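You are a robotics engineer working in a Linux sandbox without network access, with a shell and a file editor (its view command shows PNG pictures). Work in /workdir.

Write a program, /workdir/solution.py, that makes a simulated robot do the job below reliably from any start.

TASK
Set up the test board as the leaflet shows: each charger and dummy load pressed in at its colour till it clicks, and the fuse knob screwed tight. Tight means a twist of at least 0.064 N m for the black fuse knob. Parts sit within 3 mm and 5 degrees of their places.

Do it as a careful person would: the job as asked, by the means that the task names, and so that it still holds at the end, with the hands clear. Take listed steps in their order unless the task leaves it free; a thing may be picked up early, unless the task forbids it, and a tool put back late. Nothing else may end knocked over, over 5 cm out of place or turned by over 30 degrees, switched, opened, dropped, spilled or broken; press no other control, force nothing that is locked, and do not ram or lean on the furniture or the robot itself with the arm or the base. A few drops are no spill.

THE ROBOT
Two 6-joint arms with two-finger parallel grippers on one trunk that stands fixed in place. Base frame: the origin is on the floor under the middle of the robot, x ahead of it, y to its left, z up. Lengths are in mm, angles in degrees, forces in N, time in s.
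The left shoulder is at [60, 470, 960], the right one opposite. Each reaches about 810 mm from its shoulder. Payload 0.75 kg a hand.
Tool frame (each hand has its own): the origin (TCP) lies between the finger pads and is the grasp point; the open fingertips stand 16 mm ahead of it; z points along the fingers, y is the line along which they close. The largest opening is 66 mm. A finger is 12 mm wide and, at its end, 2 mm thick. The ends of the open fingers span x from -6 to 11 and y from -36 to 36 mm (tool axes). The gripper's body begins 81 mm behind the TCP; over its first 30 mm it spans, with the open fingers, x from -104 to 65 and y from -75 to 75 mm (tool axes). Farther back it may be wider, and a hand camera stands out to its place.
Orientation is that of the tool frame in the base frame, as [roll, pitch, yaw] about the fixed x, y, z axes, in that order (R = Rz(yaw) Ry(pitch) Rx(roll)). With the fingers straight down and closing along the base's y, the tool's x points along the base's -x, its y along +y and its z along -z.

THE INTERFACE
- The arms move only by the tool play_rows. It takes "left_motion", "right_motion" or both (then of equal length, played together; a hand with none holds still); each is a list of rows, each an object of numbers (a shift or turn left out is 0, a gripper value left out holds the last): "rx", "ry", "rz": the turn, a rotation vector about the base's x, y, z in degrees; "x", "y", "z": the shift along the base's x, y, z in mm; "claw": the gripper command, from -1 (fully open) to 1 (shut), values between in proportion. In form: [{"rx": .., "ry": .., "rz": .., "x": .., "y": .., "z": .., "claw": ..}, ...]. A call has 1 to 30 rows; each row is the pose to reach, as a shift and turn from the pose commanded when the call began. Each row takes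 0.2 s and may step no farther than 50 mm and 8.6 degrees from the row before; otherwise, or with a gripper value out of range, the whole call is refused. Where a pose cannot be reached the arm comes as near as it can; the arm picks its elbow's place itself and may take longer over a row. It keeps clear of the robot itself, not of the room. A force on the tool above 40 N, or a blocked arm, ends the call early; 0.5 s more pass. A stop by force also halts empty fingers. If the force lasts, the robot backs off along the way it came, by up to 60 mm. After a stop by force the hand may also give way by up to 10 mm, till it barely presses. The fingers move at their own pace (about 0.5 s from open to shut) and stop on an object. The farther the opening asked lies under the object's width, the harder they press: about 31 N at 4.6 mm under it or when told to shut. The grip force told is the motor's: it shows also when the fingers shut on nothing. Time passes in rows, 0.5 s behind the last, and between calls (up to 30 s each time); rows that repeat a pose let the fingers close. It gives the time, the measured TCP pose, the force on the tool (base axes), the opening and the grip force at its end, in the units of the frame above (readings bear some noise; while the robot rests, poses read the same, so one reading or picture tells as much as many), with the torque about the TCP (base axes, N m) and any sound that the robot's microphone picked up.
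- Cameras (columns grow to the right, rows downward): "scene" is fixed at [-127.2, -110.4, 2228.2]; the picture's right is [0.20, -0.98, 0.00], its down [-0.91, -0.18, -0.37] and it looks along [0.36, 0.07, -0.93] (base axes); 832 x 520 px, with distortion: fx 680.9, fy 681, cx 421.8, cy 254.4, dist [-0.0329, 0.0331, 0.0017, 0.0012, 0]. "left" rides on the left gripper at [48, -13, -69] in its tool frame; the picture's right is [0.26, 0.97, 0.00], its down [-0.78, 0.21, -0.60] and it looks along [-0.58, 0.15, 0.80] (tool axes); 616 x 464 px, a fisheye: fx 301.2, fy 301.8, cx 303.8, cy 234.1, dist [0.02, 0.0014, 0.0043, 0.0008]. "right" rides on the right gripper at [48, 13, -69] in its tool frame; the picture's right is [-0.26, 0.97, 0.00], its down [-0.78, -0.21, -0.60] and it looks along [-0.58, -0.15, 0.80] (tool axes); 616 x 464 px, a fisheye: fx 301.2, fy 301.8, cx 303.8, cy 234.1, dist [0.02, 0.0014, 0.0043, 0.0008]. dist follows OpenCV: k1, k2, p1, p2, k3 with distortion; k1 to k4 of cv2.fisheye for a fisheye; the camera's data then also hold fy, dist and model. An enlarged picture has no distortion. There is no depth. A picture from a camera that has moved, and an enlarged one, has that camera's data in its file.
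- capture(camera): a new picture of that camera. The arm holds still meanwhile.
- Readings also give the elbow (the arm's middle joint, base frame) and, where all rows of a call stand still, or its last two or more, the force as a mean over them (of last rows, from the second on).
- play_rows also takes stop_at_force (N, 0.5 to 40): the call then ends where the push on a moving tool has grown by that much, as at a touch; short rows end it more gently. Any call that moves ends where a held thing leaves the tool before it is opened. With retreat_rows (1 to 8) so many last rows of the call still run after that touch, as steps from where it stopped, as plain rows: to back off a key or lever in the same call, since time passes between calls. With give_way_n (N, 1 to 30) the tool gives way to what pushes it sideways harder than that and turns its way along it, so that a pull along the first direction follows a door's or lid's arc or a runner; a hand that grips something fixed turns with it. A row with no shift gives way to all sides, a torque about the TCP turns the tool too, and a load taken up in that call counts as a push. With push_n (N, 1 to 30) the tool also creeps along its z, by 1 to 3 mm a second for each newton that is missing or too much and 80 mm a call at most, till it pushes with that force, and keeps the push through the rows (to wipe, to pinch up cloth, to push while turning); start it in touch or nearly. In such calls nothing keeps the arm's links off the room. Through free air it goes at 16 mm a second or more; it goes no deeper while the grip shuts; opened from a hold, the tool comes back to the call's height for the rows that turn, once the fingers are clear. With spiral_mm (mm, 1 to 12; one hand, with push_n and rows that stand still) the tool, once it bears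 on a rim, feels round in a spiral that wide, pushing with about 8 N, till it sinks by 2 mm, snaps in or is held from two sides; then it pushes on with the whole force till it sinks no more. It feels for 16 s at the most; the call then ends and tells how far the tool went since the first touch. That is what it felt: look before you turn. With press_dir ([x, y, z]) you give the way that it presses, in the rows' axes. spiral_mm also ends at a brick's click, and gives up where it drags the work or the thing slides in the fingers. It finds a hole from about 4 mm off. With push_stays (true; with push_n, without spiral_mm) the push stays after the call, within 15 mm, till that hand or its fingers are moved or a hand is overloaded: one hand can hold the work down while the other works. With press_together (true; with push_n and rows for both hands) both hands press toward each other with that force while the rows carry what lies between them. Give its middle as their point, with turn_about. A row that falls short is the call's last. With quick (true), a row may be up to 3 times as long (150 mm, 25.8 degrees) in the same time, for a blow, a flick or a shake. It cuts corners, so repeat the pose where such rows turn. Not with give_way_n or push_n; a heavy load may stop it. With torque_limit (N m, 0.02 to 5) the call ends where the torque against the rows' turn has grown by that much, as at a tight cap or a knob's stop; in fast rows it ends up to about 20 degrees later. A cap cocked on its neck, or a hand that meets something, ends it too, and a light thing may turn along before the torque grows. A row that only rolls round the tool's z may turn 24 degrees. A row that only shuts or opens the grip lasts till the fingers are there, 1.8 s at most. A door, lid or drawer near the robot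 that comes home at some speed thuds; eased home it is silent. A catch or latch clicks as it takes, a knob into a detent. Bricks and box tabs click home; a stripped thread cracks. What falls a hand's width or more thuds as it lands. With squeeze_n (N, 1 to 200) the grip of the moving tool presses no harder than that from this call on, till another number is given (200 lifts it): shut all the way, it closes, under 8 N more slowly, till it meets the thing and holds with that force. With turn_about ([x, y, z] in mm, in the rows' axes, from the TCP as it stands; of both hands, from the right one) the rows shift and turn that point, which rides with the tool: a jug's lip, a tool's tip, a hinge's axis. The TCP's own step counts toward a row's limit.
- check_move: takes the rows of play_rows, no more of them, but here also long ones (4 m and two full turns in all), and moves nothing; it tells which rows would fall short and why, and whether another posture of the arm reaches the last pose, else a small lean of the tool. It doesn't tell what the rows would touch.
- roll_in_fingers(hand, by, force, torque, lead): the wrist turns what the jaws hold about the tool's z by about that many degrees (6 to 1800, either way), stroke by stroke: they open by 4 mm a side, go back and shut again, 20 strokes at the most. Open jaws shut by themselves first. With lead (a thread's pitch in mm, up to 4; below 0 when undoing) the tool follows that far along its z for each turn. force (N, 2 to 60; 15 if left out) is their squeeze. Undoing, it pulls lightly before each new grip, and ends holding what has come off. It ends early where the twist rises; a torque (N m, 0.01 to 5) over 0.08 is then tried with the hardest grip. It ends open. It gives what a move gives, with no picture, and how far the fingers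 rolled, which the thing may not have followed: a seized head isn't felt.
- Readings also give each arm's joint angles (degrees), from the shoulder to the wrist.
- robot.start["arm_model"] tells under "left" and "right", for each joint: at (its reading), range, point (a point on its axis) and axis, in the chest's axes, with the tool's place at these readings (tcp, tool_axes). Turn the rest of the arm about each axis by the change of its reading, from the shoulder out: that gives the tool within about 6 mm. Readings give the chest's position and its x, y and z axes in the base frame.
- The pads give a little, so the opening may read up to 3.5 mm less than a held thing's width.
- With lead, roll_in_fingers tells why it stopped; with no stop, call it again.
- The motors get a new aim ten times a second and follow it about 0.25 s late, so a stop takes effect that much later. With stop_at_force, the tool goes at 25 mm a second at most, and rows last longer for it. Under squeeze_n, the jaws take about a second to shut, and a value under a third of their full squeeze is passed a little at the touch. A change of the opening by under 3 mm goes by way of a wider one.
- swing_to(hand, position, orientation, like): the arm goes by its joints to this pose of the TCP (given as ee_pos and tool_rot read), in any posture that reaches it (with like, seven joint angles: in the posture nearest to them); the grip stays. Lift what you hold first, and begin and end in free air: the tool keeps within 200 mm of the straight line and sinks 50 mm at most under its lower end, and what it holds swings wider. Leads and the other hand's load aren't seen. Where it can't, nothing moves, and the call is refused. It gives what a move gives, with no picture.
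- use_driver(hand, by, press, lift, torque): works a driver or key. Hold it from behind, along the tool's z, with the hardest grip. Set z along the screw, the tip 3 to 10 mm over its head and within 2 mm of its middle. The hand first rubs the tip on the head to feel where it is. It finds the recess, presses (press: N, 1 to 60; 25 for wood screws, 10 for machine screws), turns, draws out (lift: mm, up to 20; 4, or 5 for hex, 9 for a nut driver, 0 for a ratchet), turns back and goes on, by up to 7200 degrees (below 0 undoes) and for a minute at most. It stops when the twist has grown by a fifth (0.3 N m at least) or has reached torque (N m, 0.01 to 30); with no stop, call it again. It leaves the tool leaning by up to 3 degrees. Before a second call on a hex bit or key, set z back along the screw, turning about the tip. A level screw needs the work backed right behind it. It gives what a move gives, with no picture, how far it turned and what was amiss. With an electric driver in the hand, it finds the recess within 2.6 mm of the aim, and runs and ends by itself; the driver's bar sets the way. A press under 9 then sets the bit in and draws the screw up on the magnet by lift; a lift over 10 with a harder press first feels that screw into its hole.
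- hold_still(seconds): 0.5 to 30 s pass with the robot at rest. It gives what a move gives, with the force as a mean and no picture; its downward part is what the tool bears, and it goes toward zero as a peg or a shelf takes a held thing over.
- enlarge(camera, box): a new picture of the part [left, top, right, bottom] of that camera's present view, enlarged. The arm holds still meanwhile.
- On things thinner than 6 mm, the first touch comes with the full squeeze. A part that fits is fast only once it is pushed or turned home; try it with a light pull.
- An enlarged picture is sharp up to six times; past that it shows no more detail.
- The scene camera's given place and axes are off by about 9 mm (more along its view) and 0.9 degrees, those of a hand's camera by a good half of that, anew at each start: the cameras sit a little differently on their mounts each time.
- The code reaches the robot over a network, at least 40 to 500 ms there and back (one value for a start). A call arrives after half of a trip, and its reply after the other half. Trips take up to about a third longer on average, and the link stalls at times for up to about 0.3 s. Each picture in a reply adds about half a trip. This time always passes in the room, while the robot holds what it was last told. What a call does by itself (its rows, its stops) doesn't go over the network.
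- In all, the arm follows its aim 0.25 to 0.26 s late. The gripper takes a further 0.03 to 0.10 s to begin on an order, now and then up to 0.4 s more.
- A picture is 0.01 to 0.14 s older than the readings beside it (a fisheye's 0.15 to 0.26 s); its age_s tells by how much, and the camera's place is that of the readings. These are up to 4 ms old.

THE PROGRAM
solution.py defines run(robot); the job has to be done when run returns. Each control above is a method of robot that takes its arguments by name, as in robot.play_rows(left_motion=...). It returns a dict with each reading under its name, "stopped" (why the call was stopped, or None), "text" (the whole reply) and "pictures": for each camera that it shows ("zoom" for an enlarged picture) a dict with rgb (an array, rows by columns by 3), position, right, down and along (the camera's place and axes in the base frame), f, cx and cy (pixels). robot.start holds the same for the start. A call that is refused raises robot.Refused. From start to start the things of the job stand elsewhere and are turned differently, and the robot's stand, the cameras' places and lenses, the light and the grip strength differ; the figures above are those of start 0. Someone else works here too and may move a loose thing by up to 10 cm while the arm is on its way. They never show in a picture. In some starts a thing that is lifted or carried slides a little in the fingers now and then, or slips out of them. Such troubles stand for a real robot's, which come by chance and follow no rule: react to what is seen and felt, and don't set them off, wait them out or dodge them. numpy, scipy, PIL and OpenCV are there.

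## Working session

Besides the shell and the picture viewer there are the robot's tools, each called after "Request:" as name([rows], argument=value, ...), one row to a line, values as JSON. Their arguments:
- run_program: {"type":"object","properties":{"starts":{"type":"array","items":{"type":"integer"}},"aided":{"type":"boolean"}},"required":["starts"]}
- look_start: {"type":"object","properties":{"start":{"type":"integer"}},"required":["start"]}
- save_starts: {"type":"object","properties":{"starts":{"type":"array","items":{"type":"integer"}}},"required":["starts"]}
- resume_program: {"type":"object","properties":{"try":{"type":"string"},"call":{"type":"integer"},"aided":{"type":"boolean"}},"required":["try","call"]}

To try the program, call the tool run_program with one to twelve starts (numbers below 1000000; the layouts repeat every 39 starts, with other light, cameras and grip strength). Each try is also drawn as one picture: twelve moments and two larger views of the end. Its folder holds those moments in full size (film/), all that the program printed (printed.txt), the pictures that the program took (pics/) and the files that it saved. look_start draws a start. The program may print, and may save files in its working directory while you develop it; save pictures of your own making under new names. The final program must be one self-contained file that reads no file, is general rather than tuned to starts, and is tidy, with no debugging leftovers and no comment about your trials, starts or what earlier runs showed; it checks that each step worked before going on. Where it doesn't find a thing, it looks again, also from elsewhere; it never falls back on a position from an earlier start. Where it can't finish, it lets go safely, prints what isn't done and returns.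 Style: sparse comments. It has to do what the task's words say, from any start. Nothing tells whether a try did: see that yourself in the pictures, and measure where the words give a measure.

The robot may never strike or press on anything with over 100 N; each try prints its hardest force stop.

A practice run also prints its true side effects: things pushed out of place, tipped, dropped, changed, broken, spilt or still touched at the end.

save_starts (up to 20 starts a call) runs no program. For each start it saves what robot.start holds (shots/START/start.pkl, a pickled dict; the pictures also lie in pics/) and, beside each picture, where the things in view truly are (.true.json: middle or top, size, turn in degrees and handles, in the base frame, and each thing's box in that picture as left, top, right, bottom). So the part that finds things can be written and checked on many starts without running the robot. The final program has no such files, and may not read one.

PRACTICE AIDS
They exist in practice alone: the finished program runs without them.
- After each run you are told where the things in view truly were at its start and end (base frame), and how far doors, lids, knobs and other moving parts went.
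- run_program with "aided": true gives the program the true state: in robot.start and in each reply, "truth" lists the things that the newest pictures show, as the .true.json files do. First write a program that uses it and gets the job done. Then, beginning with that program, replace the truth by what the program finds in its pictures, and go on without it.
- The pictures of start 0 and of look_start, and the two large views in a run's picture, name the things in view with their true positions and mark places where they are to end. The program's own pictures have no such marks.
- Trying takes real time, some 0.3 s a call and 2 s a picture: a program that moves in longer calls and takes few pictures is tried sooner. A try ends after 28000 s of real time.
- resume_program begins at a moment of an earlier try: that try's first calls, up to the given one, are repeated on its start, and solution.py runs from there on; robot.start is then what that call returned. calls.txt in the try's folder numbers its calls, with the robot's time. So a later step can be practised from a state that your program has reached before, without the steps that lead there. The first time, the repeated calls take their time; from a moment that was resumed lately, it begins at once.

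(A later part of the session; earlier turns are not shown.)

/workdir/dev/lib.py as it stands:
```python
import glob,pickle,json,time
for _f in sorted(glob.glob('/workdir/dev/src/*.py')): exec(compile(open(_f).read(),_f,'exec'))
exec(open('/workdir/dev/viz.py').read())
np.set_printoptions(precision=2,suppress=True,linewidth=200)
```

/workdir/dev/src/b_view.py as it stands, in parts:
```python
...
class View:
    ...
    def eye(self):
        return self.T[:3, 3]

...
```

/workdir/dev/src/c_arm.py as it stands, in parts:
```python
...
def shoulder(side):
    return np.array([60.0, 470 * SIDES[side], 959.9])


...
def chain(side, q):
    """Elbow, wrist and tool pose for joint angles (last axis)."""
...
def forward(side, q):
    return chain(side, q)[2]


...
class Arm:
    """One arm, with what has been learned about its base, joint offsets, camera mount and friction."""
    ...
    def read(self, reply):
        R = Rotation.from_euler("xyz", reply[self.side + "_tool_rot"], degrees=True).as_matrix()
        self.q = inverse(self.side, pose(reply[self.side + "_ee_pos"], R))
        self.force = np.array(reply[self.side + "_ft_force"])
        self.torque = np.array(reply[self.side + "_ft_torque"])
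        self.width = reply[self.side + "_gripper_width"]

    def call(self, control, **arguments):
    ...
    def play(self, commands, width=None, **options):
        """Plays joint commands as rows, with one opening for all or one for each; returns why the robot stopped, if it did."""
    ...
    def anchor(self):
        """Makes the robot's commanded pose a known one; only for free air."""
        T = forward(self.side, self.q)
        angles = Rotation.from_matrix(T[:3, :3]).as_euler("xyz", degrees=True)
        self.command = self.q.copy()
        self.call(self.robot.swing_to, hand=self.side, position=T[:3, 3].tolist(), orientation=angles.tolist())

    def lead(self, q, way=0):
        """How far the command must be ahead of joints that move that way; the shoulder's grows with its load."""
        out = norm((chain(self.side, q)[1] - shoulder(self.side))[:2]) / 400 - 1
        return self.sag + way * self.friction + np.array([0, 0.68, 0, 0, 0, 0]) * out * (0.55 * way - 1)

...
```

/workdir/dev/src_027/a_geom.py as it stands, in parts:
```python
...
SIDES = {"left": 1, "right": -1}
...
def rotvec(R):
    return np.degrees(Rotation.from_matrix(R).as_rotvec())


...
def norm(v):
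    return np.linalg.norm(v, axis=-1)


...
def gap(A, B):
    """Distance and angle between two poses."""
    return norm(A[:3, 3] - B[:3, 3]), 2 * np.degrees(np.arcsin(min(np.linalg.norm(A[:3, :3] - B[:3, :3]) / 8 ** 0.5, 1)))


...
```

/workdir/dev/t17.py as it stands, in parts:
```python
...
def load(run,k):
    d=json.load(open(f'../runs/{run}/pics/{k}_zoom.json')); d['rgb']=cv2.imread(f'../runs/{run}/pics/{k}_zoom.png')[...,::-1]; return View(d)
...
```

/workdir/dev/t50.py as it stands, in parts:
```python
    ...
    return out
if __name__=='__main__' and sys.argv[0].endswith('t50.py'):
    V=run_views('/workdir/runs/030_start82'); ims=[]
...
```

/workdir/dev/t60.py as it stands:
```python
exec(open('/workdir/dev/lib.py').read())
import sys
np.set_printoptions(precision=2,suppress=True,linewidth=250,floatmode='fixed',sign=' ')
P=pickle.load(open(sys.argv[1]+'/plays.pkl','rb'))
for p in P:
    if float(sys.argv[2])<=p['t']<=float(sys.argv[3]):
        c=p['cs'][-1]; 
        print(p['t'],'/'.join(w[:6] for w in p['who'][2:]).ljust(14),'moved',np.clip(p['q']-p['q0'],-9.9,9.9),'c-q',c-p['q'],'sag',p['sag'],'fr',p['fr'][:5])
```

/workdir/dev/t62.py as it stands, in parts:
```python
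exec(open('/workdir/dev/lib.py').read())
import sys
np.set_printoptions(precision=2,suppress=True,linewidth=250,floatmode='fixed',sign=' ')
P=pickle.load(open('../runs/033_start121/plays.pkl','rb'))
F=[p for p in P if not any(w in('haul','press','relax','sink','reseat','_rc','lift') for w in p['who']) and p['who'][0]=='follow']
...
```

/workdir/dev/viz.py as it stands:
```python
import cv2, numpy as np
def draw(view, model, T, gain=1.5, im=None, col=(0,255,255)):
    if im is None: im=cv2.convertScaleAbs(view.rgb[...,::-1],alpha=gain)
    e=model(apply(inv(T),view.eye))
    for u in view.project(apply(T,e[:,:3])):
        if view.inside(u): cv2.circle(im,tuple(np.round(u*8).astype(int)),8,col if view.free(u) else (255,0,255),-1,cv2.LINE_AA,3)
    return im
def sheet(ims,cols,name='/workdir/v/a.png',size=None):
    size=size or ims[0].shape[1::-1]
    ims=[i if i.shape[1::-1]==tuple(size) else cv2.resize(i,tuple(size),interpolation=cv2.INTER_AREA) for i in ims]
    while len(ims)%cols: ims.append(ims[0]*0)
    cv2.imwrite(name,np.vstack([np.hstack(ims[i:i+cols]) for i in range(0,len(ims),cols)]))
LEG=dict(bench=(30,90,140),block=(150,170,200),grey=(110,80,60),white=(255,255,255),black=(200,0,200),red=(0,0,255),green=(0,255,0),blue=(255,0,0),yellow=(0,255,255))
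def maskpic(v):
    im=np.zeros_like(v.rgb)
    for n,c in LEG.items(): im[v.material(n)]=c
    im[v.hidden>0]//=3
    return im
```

```bash
cd /workdir/dev; cat > t64.py <<'EOF'
exec(open('/workdir/dev/lib.py').read())
import sys,time
np.set_printoptions(precision=3,suppress=True,linewidth=250)
P=pickle.load(open('../runs/033_start121/plays.pkl','rb'))
def rows_of(p):
    path,last=[],p['c0']
    for q in p['cs']:
        probes=forward(p['side'],np.linspace(last,q,5)); rows=4*(np.array([gap(*probes[k:k+2]) for k in range(4)])/(46,8)).max()
        rows=abs(q[5]-last[5])/22 if np.array_equal(q[:5],last[:5]) else max(rows,np.abs(q-last).max()/9)
        path+=list(np.linspace(last,q,int(rows)+2)[1:]); last=q
    return np.array([p['c0']]+path)
def jac(side,c):
    T=forward(side,c); M=forward(side,c+1e-4*np.eye(6))
    return np.array([np.r_[(m[:3,3]-T[:3,3])/1000,np.radians(rotvec(m[:3,:3]@T[:3,:3].T))] for m in M]).T/np.radians(1e-4)
for p in P:
    p['rows']=rows_of(p)[-5:]; p['whole']=len(rows_of(p))<=5; p['J']=jac(p['side'],p['cs'][-1])
    p['free']=not any(w in('haul','press','relax','sink','reseat','_rc','lift') for w in p['who']) and p['who'][0]=='follow'
def simulate(al,lam,w,tp,tr,sub,always,comb=False,iters=25):
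    M=len(al); state={s:np.zeros((M,6)) for s in SIDES}; out=[]
    W=np.c_[np.ones((M,3)),np.outer(w,np.ones(3))]
    for p in P:
        J=p['J']; A=W[:,:,None]*J; K=al[:,None,None]*(np.swapaxes(A,1,2)@np.linalg.solve(A@np.swapaxes(A,1,2)+lam[:,None,None]**2*np.eye(6),A))
        r=state[p['side']]; R=np.radians(p['rows']); f=np.radians([.25,.7,.4,.1,.1,.2])
        q=np.tile(np.radians(p['q0']) if p['whole'] else R[0],(M,1))
        for a,b in zip(R,R[1:]):
            for k in range(sub):
                r=r+(b-a)/sub
                for it in range(iters):
                    e=r@J.T; go=(norm(e*W)>tp/1000) if comb else (norm(e[:,:3])>tp/1000)|(norm(e[:,3:])>np.radians(tr))
                    go=go|(always&(it==0))
                    if not go.any(): break
                    r=r-go[:,None]*np.einsum('mij,mj->mi',K,r)
                aim=a+(b-a)*(k+1)/sub-r; q=np.clip(q,aim-f,aim+f)
        state[p['side']]=r
        if p['free']: out.append((p['q']-np.degrees(q))[:,3:])
    out=np.array(out); out-=np.median(out,0)
    return np.abs(out).mean(0)
if __name__=='__main__':
    rng=np.random.default_rng(0); M=1500; lg=lambda a,b:np.exp(rng.uniform(np.log(a),np.log(b),M))
    print('exact',simulate(*np.array([[1],[1e-4],[1],[.01],[.01]]),1,False))
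    for sub in (1,2,5):
      for always in (False,True):
        X_=np.c_[np.minimum(rng.uniform(.2,1.4,M),1),lg(.003,.3),np.minimum(lg(.05,1.5),1),lg(.3,4),lg(.1,1.5)]
        t=time.time(); s=simulate(*X_.T,sub,always); print(sub,always,round(time.time()-t))
        for k in np.argsort(s.sum(1))[:4]: print('   ',X_[k],s[k],s[k].sum().round(3))
EOF
timeout 550 python3 t64.py
```

```text
exact [[0.2   0.247 0.239]]
1 False 14
    [0.471 0.019 0.136 1.079 0.256] [0.185 0.251 0.204] 0.639
    [0.209 0.013 0.069 0.898 0.25 ] [0.185 0.254 0.203] 0.642
    [0.338 0.024 0.122 0.443 0.225] [0.186 0.248 0.208] 0.642
    [0.775 0.018 0.109 0.859 0.231] [0.186 0.251 0.206] 0.642
1 True 16
    [0.473 0.017 0.128 1.147 0.485] [0.186 0.249 0.209] 0.645
    [0.249 0.035 0.623 1.068 0.463] [0.189 0.25  0.206] 0.645
    [0.235 0.016 0.301 1.177 0.417] [0.189 0.251 0.206] 0.646
    [0.316 0.023 0.126 0.963 0.16 ] [0.186 0.249 0.211] 0.647
2 False 28
    [0.33  0.01  0.054 0.702 0.235] [0.187 0.255 0.208] 0.649
    [0.391 0.012 0.07  0.691 0.318] [0.187 0.256 0.207] 0.65
    [0.608 0.011 0.073 0.95  0.266] [0.188 0.255 0.208] 0.65
    [0.327 0.009 0.054 0.775 0.409] [0.186 0.259 0.206] 0.651
2 True 28
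    [0.233 0.014 0.06  0.846 0.237] [0.187 0.256 0.21 ] 0.652
    [0.266 0.025 0.128 0.987 0.213] [0.188 0.253 0.214] 0.655
    [0.203 0.027 0.111 1.005 0.311] [0.187 0.261 0.207] 0.655
    [0.218 0.03  0.276 1.147 0.54 ] [0.189 0.256 0.211] 0.656
5 False 66
    [0.567 0.033 0.123 0.769 0.22 ] [0.187 0.262 0.21 ] 0.658
    [0.419 0.038 0.145 0.647 0.181] [0.188 0.258 0.212] 0.659
    [0.252 0.021 0.147 0.931 0.237] [0.189 0.259 0.211] 0.659
    [0.691 0.011 0.054 0.557 0.291] [0.19  0.253 0.216] 0.66
5 True 80
    [0.237 0.031 0.114 1.034 0.447] [0.19  0.256 0.22 ] 0.666
    [0.241 0.012 1.    3.765 0.955] [0.194 0.254 0.219] 0.667
    [0.223 0.069 0.237 0.963 0.325] [0.189 0.261 0.217] 0.667
    [0.254 0.008 1.    3.599 1.191] [0.194 0.252 0.222] 0.668
```

```bash
cd /workdir/dev; cat > t65.py <<'EOF'
exec(open('t64.py').read().split('def simulate')[0])
def simulate(al,lam,w,tp,tr,sub,always,iters=25,extra=1):
    M=len(al); out=[]
    W=np.c_[np.ones((M,3)),np.outer(w,np.ones(3))]
    for p in P:
        if not p['free']: continue
        J=p['J']; A=W[:,:,None]*J; K=al[:,None,None]*(np.swapaxes(A,1,2)@np.linalg.solve(A@np.swapaxes(A,1,2)+lam[:,None,None]**2*np.eye(6),A))
        o=norm((chain(p['side'],p['q'])[1]-shoulder(p['side']))[:2])/400-1
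        R=np.radians(p['rows']); f=np.radians([.25,.65+.68*.55*o,.45,.1,.1,.2]); sag=np.radians([0,-1-.68*o,-.6,0,0,0])
        q=np.tile(np.radians(p['q0']) if p['whole'] else R[0]-sag,(M,1))
        R=np.vstack([R]+[R[-1]]*(extra-1))
        for a,b in zip(R,R[1:]):
            for k in range(sub):
                c=a+(b-a)*(k+1)/sub; r=c-q
                for it in range(iters):
                    e=r@J.T; go=(norm(e[:,:3])>tp/1000)|(norm(e[:,3:])>np.radians(tr))
                    go=go|(always&(it==0))
                    if not go.any(): break
                    r=r-go[:,None]*np.einsum('mij,mj->mi',K,r)
                aim=c-r-sag; q=np.clip(q,aim-f,aim+f)
        out.append((p['q']-np.degrees(q))[:,2:])
    out=np.array(out); out-=np.median(out,0)
    return np.abs(out).mean(0)
rng=np.random.default_rng(0); M=1500; lg=lambda a,b:np.exp(rng.uniform(np.log(a),np.log(b),M))
print('exact',simulate(*np.array([[1],[1e-4],[1],[.01],[.01]]),1,False))
for sub in (1,2):
        X_=np.c_[np.minimum(rng.uniform(.2,1.4,M),1),lg(.003,.3),np.minimum(lg(.05,1.5),1),lg(.3,4),lg(.1,1.5)]
        t=time.time(); s=simulate(*X_.T,sub,False); print(sub,round(time.time()-t))
        for k in np.argsort(s.sum(1))[:4]: print('   ',X_[k],s[k],s[k].sum().round(3))
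EOF
timeout 550 python3 t65.py; python3 t60.py ../runs/033_start121 843 872;  python3 t60.py ../runs/033_start121 794 817
```

```text
exact [[0.293 0.2   0.247 0.239]]
1 9
    [0.658 0.017 0.217 3.398 0.685] [0.29  0.191 0.252 0.213] 0.946
    [0.654 0.024 0.154 1.508 0.893] [0.294 0.188 0.249 0.216] 0.947
    [0.688 0.007 0.068 2.911 1.172] [0.289 0.19  0.255 0.213] 0.947
    [0.548 0.017 0.076 1.349 0.28 ] [0.294 0.189 0.248 0.217] 0.947
2 17
    [0.636 0.009 0.062 3.618 1.475] [0.294 0.191 0.253 0.216] 0.954
    [0.285 0.019 0.067 1.677 0.447] [0.295 0.19  0.253 0.217] 0.955
    [0.867 0.042 0.172 1.697 0.311] [0.295 0.189 0.253 0.218] 0.955
    [0.643 0.024 0.095 1.139 0.495] [0.293 0.19  0.251 0.222] 0.955
843 travel/insert  moved [ 9.90  4.79 -9.90 -9.90  9.90  9.90] c-q [-0.15 -0.55 -0.67 -0.19  0.35  0.39] sag [ 0.02 -1.12 -0.81  0.22  0.15 -0.29] fr [ 0.33  0.90  0.22  0.08  0.08]
846 plug_i/insert  moved [-0.90  1.04  0.79 -0.62 -1.57  1.58] c-q [-0.17 -0.52 -0.26 -0.27  0.09  0.14] sag [-0.40 -1.29 -0.88 -0.06  0.39  0.04] fr [ 0.33  0.90  0.22  0.08  0.08]
847 settle/enter   moved [-0.01  0.40 -0.48  1.30  0.30 -0.83] c-q [-0.19 -0.73 -0.82  0.01  0.01 -0.46] sag [-0.20 -1.29 -0.74 -0.11  0.31 -0.03] fr [ 0.14  0.91  0.36  0.12  0.16]
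848 settle/enter   moved [-0.02 -0.08  0.11  0.16  0.34 -0.03] c-q [-0.18 -1.58 -0.75 -0.27 -0.03  0.37] sag [-0.20 -1.36 -0.64 -0.11  0.31 -0.10] fr [ 0.14  0.83  0.26  0.12  0.16]
849 settle/enter   moved [ 0.03  0.28 -0.68  0.03  0.41 -0.58] c-q [-0.24 -0.67 -0.87 -0.14 -0.10 -0.15] sag [-0.20 -1.36 -0.64 -0.11  0.31 -0.04] fr [ 0.14  0.83  0.26  0.12  0.16]
850 settle/enter   moved [-0.04  0.11 -0.25 -0.34 -0.13  0.23] c-q [-0.17 -1.77 -0.39 -0.06 -0.10  0.28] sag [-0.20 -1.36 -0.63 -0.11  0.31  0.04] fr [ 0.14  0.83  0.25  0.12  0.16]
851 settle/enter   moved [-0.00 -0.08 -0.69  0.53  0.72  0.14] c-q [-0.20 -1.58  0.05 -0.22 -0.50  0.43] sag [-0.20 -1.36 -0.63 -0.05  0.22  0.03] fr [ 0.14  0.83  0.25  0.08  0.25]
852 settle/enter   moved [-0.00  1.20 -1.25 -0.23  0.47 -0.56] c-q [-0.20 -1.23  0.03 -0.22 -0.25 -0.11] sag [-0.20 -1.36 -0.63 -0.14  0.22  0.08] fr [ 0.14  0.83  0.25  0.08  0.25]
853 settle/enter   moved [ 0.00  0.06 -0.38  0.19  0.81 -0.04] c-q [-0.20 -2.98  0.57 -0.33 -0.59  0.16] sag [-0.20 -1.56 -0.31 -0.14  0.22  0.12] fr [ 0.14  0.64  0.20  0.08  0.25]
854 settle/enter   moved [-0.02 -2.11  3.90 -0.19 -3.07  0.64] c-q [-0.19 -2.80  0.55 -0.26 -0.34  0.46] sag [-0.20 -1.67 -0.07 -0.14  0.22  0.12] fr [ 0.14  0.74  0.44  0.08  0.25]
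855 settle/enter   moved [ 0.01  0.01 -0.09 -0.01  0.02  0.07] c-q [-0.21 -0.74 -0.74 -0.15  0.09  0.07] sag [-0.20 -1.64 -0.01 -0.15  0.11  0.15] fr [ 0.14  0.72  0.50  0.10  0.27]
856 settle/enter   moved [-0.04  0.92 -1.55  0.10  1.08 -0.00] c-q [-0.16 -1.43  0.63 -0.26 -0.97  0.15] sag [-0.20 -1.53 -0.09 -0.15  0.11  0.15] fr [ 0.14  0.83  0.58  0.10  0.27]
857 enter/plug_i   moved [ 0.02  0.58  0.09  0.05  0.51  0.06] c-q [-0.23 -1.01  0.17 -0.21 -0.40  0.08] sag [-0.20 -1.74  0.26 -0.15  0.11  0.15] fr [ 0.14  0.62  0.23  0.10  0.27]
858 sink/plug_i    moved [-0.02  0.04  1.16  0.02 -1.24  0.40] c-q [-0.18 -0.85 -0.17 -0.22  0.21  0.40] sag [-0.20 -1.74  0.26 -0.15  0.11  0.15] fr [ 0.14  0.62  0.23  0.10  0.27]
859 settle/enter   moved [-0.14 -0.18 -0.28 -0.05 -0.62 -0.29] c-q [-0.06 -2.76  0.54 -0.36 -0.59 -0.09] sag [-0.20 -1.74  0.26 -0.15  0.11  0.15] fr [ 0.14  0.62  0.23  0.10  0.27]
860 settle/enter   moved [ 0.00 -0.13  0.41  0.31 -0.15 -0.04] c-q [-0.20 -0.81 -0.70 -0.11  0.11 -0.33] sag [-0.20 -1.71  0.26 -0.19 -0.04  0.17] fr [ 0.14  0.60  0.23  0.13  0.27]
861 settle/enter   moved [-0.02  0.29 -0.72  0.01  0.30 -0.17] c-q [-0.18 -0.89 -0.29 -0.22 -0.34 -0.24] sag [-0.20 -1.56  0.01 -0.21 -0.04  0.09] fr [ 0.14  0.75  0.49  0.12  0.27]
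862 settle/enter   moved [-0.02  0.25 -0.38  0.01  0.11 -0.06] c-q [-0.18 -0.90 -0.17 -0.22 -0.15 -0.31] sag [-0.20 -1.54  0.07 -0.21 -0.04  0.09] fr [ 0.14  0.77  0.42  0.12  0.27]
863 settle/enter   moved [-0.04 -0.05 -0.37  0.11  0.29 -0.39] c-q [-0.16 -1.79  0.51 -0.32 -0.33 -0.16] sag [-0.20 -1.54  0.13 -0.21 -0.04  0.07] fr [ 0.14  0.77  0.36  0.12  0.27]
864 settle/enter   moved [ 0.04  0.74 -0.28 -0.06  0.66  0.11] c-q [-0.24 -1.33  0.41 -0.15 -0.70  0.00] sag [-0.20 -1.54  0.13 -0.21 -0.04  0.11] fr [ 0.14  0.77  0.36  0.12  0.27]
865 settle/enter   moved [-0.02  0.04 -0.13 -0.01  0.02  0.04] c-q [-0.18 -2.03 -0.63 -0.20 -0.06  0.07] sag [-0.20 -1.68  0.13 -0.21 -0.04  0.11] fr [ 0.14  0.62  0.36  0.12  0.27]
866 settle/enter   moved [-0.06 -2.20  3.62  0.07 -2.99  0.44] c-q [-0.15 -2.36 -0.13 -0.27  0.00  0.51] sag [-0.20 -1.68 -0.01 -0.21 -0.04  0.11] fr [ 0.14  0.62  0.50  0.12  0.27]
867 settle/enter   moved [-0.03 -0.11  0.05  0.01  0.09  0.04] c-q [-0.17 -0.82 -0.89 -0.22 -0.02  0.10] sag [-0.20 -1.54 -0.23 -0.21  0.07  0.14] fr [ 0.14  0.48  0.28  0.12  0.16]
868 settle/enter   moved [-0.05  0.13  0.17  0.06 -0.45 -0.04] c-q [-0.16 -0.88 -0.53 -0.27 -0.05  0.19] sag [-0.20 -1.41 -0.36 -0.21  0.07  0.14] fr [ 0.14  0.61  0.41  0.12  0.16]
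869 settle/enter   moved [-0.01 -0.06 -0.28  0.21  0.25  0.03] c-q [-0.19 -1.63 -0.62 -0.17 -0.17  0.12] sag [-0.20 -1.39 -0.36 -0.21  0.08  0.14] fr [ 0.14  0.63  0.41  0.12  0.15]
870 settle/enter   moved [ 0.02  0.11 -0.20 -0.18  0.23  0.01] c-q [-0.22 -0.80 -0.61 -0.06 -0.14  0.13] sag [-0.20 -1.39 -0.30 -0.24  0.08  0.14] fr [ 0.14  0.63  0.36  0.09  0.15]
871 enter/plug_i   moved [-0.04  0.40  0.44  0.06 -0.14  0.15] c-q [-0.17 -0.32 -0.72 -0.29  0.22 -0.00] sag [-0.20 -1.35 -0.29 -0.24  0.08  0.14] fr [ 0.14  0.66  0.34  0.09  0.15]
794 travel/fetch   moved [-9.90  9.90 -9.90 -6.03 -2.11 -9.90] c-q [-0.02 -1.02 -0.27 -0.06 -0.34 -0.36] sag [-0.06 -1.00 -0.66  0.12  0.13 -0.12] fr [ 0.31  0.55  0.56  0.11  0.08]
796 move/take      moved [ 0.42 -0.65  2.66  0.07 -0.90 -0.02] c-q [ 0.33 -3.05  1.40 -0.21 -1.29  0.34] sag [ 0.23 -1.38  0.15  0.06 -0.20 -0.04] fr [ 0.31  0.55  0.56  0.11  0.08]
798 move/take      moved [-0.15  0.21  2.42 -0.21 -3.26  0.09] c-q [-0.13 -0.82  0.56 -0.22 -0.84  0.53] sag [ 0.16 -1.63  0.39  0.00 -0.55 -0.02] fr [ 0.24  0.80  0.68  0.16  0.27]
798 settle/take    moved [-0.01 -0.10  0.79 -0.26 -1.28  0.42] c-q [ 0.15 -1.74 -0.58 -0.21 -0.16  0.37] sag [ 0.14 -1.58  0.21 -0.02 -0.56  0.05] fr [ 0.25  0.84  0.50  0.19  0.27]
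799 settle/take    moved [-0.02 -0.15  0.09  0.13  0.22 -0.07] c-q [ 0.16 -1.69 -1.20 -0.15  0.32  0.12] sag [ 0.14 -1.58  0.21 -0.02 -0.32  0.04] fr [ 0.25  0.84  0.50  0.19  0.08]
800 settle/take    moved [-0.01 -0.03 -0.55  0.02  0.81  0.05] c-q [ 0.15 -1.81 -0.88 -0.05 -0.37 -0.01] sag [ 0.14 -1.58 -0.11 -0.02 -0.13  0.04] fr [ 0.25  0.84  0.68  0.19  0.27]
801 settle/take    moved [ 0.02  0.10  0.19  0.20 -0.98 -0.18] c-q [ 0.12 -1.93 -0.33 -0.22 -0.06 -0.23] sag [ 0.14 -1.58 -0.14 -0.02 -0.31  0.04] fr [ 0.25  0.84  0.68  0.19  0.09]
803 move/take      moved [ 0.02  2.36  1.27 -0.67 -2.64  0.53] c-q [ 0.08 -0.61 -0.18  0.08 -0.26  0.31] sag [ 0.14 -1.58 -0.14 -0.02 -0.19  0.06] fr [ 0.25  0.84  0.68  0.19  0.08]
804 settle/take    moved [ 0.00 -0.11  0.71  0.03 -1.25  0.49] c-q [ 0.14 -1.65 -0.45  0.05 -0.17  0.06] sag [ 0.14 -1.50 -0.39  0.08 -0.19  0.04] fr [ 0.25  0.93  0.43  0.09  0.08]
805 settle/take    moved [ 0.02 -0.04 -0.02  0.10  0.01 -0.04] c-q [ 0.12 -1.72 -1.14 -0.02 -0.16 -0.49] sag [ 0.14 -1.50 -0.56  0.08 -0.15 -0.05] fr [ 0.25  0.93  0.26  0.09  0.08]
806 settle/take    moved [-0.01  0.02 -0.06 -0.22 -0.31 -0.01] c-q [ 0.15 -1.78 -0.61 -0.00 -0.42 -0.54] sag [ 0.14 -1.50 -0.67  0.08 -0.15 -0.14] fr [ 0.25  0.93  0.37  0.09  0.08]
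807 fetch/advanc   moved [-0.02 -0.06  0.08  0.23 -0.14 -0.24] c-q [ 0.18 -1.72 -0.69 -0.24 -0.28 -0.30] sag [ 0.14 -1.50 -0.67  0.08 -0.22 -0.18] fr [ 0.25  0.93  0.37  0.08  0.14]
810 lift/fetch     moved [ 0.02 -4.70 -3.01  0.31  7.01 -0.81] c-q [ 0.14 -2.12 -1.34  0.29  0.18 -0.61] sag [ 0.14 -1.50 -0.67  0.08 -0.22 -0.18] fr [ 0.25  0.93  0.37  0.08  0.14]
813 travel/insert  moved [ 9.90 -9.90  9.90 -7.89 -9.90  9.90] c-q [ 0.26 -1.46 -0.04  0.10  0.04 -0.06] sag [ 0.14 -0.90 -0.92  0.18 -0.00 -0.27] fr [ 0.25  0.93  0.37  0.08  0.14]
816 plug_i/insert  moved [-0.54  1.43  4.13 -0.94 -6.03  1.02] c-q [-0.03 -0.26  0.09 -0.35 -0.19  0.58] sag [ 0.03 -0.73 -0.48  0.19  0.15 -0.37] fr [ 0.25  0.93  0.37  0.08  0.14]
817 enter/plug_i   moved [-0.07  1.05 -0.09  0.07 -0.09 -0.03] c-q [ 0.27 -0.26 -0.22 -0.26  0.07  0.19] sag [ 0.20 -1.17 -0.31 -0.19 -0.02  0.16] fr [ 0.25  0.93  0.37  0.08  0.14]
```

```bash
cd /workdir/dev; cat > e33.py <<'EOF'

import pickle
def run(robot):
    arm=Arm(robot,'left'); arm.anchor(); log=[]
    base=np.array([-20,38,48,0,45,10.]); arm.go([base]); c0=base+arm.lead(base)
    E=np.eye(6); rng=np.random.default_rng(0)
    steps=[E[4]*a+E[3]*b for a,b in zip(rng.uniform(-.7,.7,16),rng.uniform(-.7,.7,16))]
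    def rec(tag,r=None): log.append(dict(tag=tag,c=arm.command.copy(),q=arm.q.copy(),t=T[0])); pickle.dump(log,open('log.pkl','wb'))
    T=[0]; rd=arm.read
    def read(r): T[0]=r['time_s']; rd(r)
    arm.read=read
    modes=dict(plain=lambda c:[c,c],again=lambda c:[c,c],roll=lambda c:[c,c+E[5]*1.2,c-E[5]*1.2,c+E[5]*1.2,c,c],
      shoulder=lambda c:[c,c+E[1]*.3,c-E[1]*.3,c+E[1]*.3,c,c],fine=lambda c:list(np.linspace(arm.command,c,6)[1:])+[c],hold=lambda c:[c]*6)
    for tag,f in modes.items():
        for s in steps[:10 if tag in('again','hold') else 16]:
            arm.play(f(c0+s)); rec(tag)
    for s in steps:
        c=c0+s; P=forward('left',c); arm.command=c
        arm.call(robot.swing_to,hand='left',position=P[:3,3].tolist(),orientation=Rotation.from_matrix(P[:3,:3]).as_euler('xyz',degrees=True).tolist()); rec('swing')
    for j in (4,3,5):
        arm.play([c0-E[j]*2,c0-E[j]*1]); rec('ramp%d'%j)
        for k in range(14):
            arm.play([c0+E[j]*(.12*k-.88)]); rec('ramp%d'%j)
EOF
cat src/a_geom.py src/b_view.py src/c_arm.py e33.py > ../solution.py; python3 -m py_compile ../solution.py
```

```text
(no output)
```

Request:
run_program(starts=[121], aided=true)

```text
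start 121: the program ran to its end; ended at 179 s after 147 calls; force stops 0; side effects: none; picture: runs/034_start121/film.png
truly, at the start (base frame, mm): test board middle [618.0, 36.0, 772.0], turned 16.0 degrees; red charger middle [601.0, 309.0, 788.0], turned -89.0 degrees; red dummy load middle [481.0, -318.0, 792.0], turned -95.0 degrees; white charger middle [579.0, 455.0, 762.0], turned 85.0 degrees; white dummy load middle [619.0, -262.0, 792.0], turned -95.0 degrees; blue charger middle [712.0, 218.0, 762.0], turned 169.0 degrees; blue dummy load middle [487.0, -250.0, 792.0], turned -95.0 degrees; yellow charger middle [600.0, 377.0, 788.0], turned -89.0 degrees; yellow dummy load middle [547.0, -324.0, 792.0], turned -95.0 degrees; green charger middle [535.0, 307.0, 788.0], turned -89.0 degrees; green dummy load middle [553.0, -256.0, 792.0], turned -95.0 degrees; black fuse knob middle [705.0, -369.0, 769.0], turned 167.0 degrees; load block middle [550.0, -290.0, 763.0], turned -95.0 degrees
truly, at the end (base frame, mm): test board middle [618.0, 36.0, 772.0], turned 16.0 degrees; red charger middle [601.0, 309.0, 788.0], turned -89.0 degrees; red dummy load middle [481.0, -318.0, 792.0], turned -95.0 degrees; white charger middle [579.0, 455.0, 762.0], turned 85.0 degrees; white dummy load middle [619.0, -262.0, 792.0], turned -95.0 degrees; blue charger middle [712.0, 218.0, 762.0], turned 169.0 degrees; blue dummy load middle [487.0, -250.0, 792.0], turned -95.0 degrees; yellow charger middle [600.0, 377.0, 788.0], turned -89.0 degrees; yellow dummy load middle [547.0, -324.0, 792.0], turned -95.0 degrees; green charger middle [535.0, 307.0, 788.0], turned -89.0 degrees; green dummy load middle [553.0, -256.0, 792.0], turned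 -95.0 degrees; black fuse knob middle [705.0, -369.0, 769.0], turned 167.0 degrees; charger block middle [601.0, 343.0, 763.0], turned -89.0 degrees; flat adapter box lid middle [937.0, 216.0, 798.0], turned to -0.0 degrees (shut 0.0, open 170.0); long box lid middle [946.0, 354.0, 829.0], turned to -0.0 degrees (shut 0.0, open 170.0); flat adapter box middle [937.0, 212.0, 774.0], turned -92.0 degrees
truly, parts that move: flat adapter box lid turns from 0 (shut) to 170 (open) degrees: -0 at the start, -0 to -0 on the way, -0 at the end; long box lid turns from 0 (shut) to 170 (open) degrees: -0 at the start, -0 to -0 on the way, -0 at the end
```

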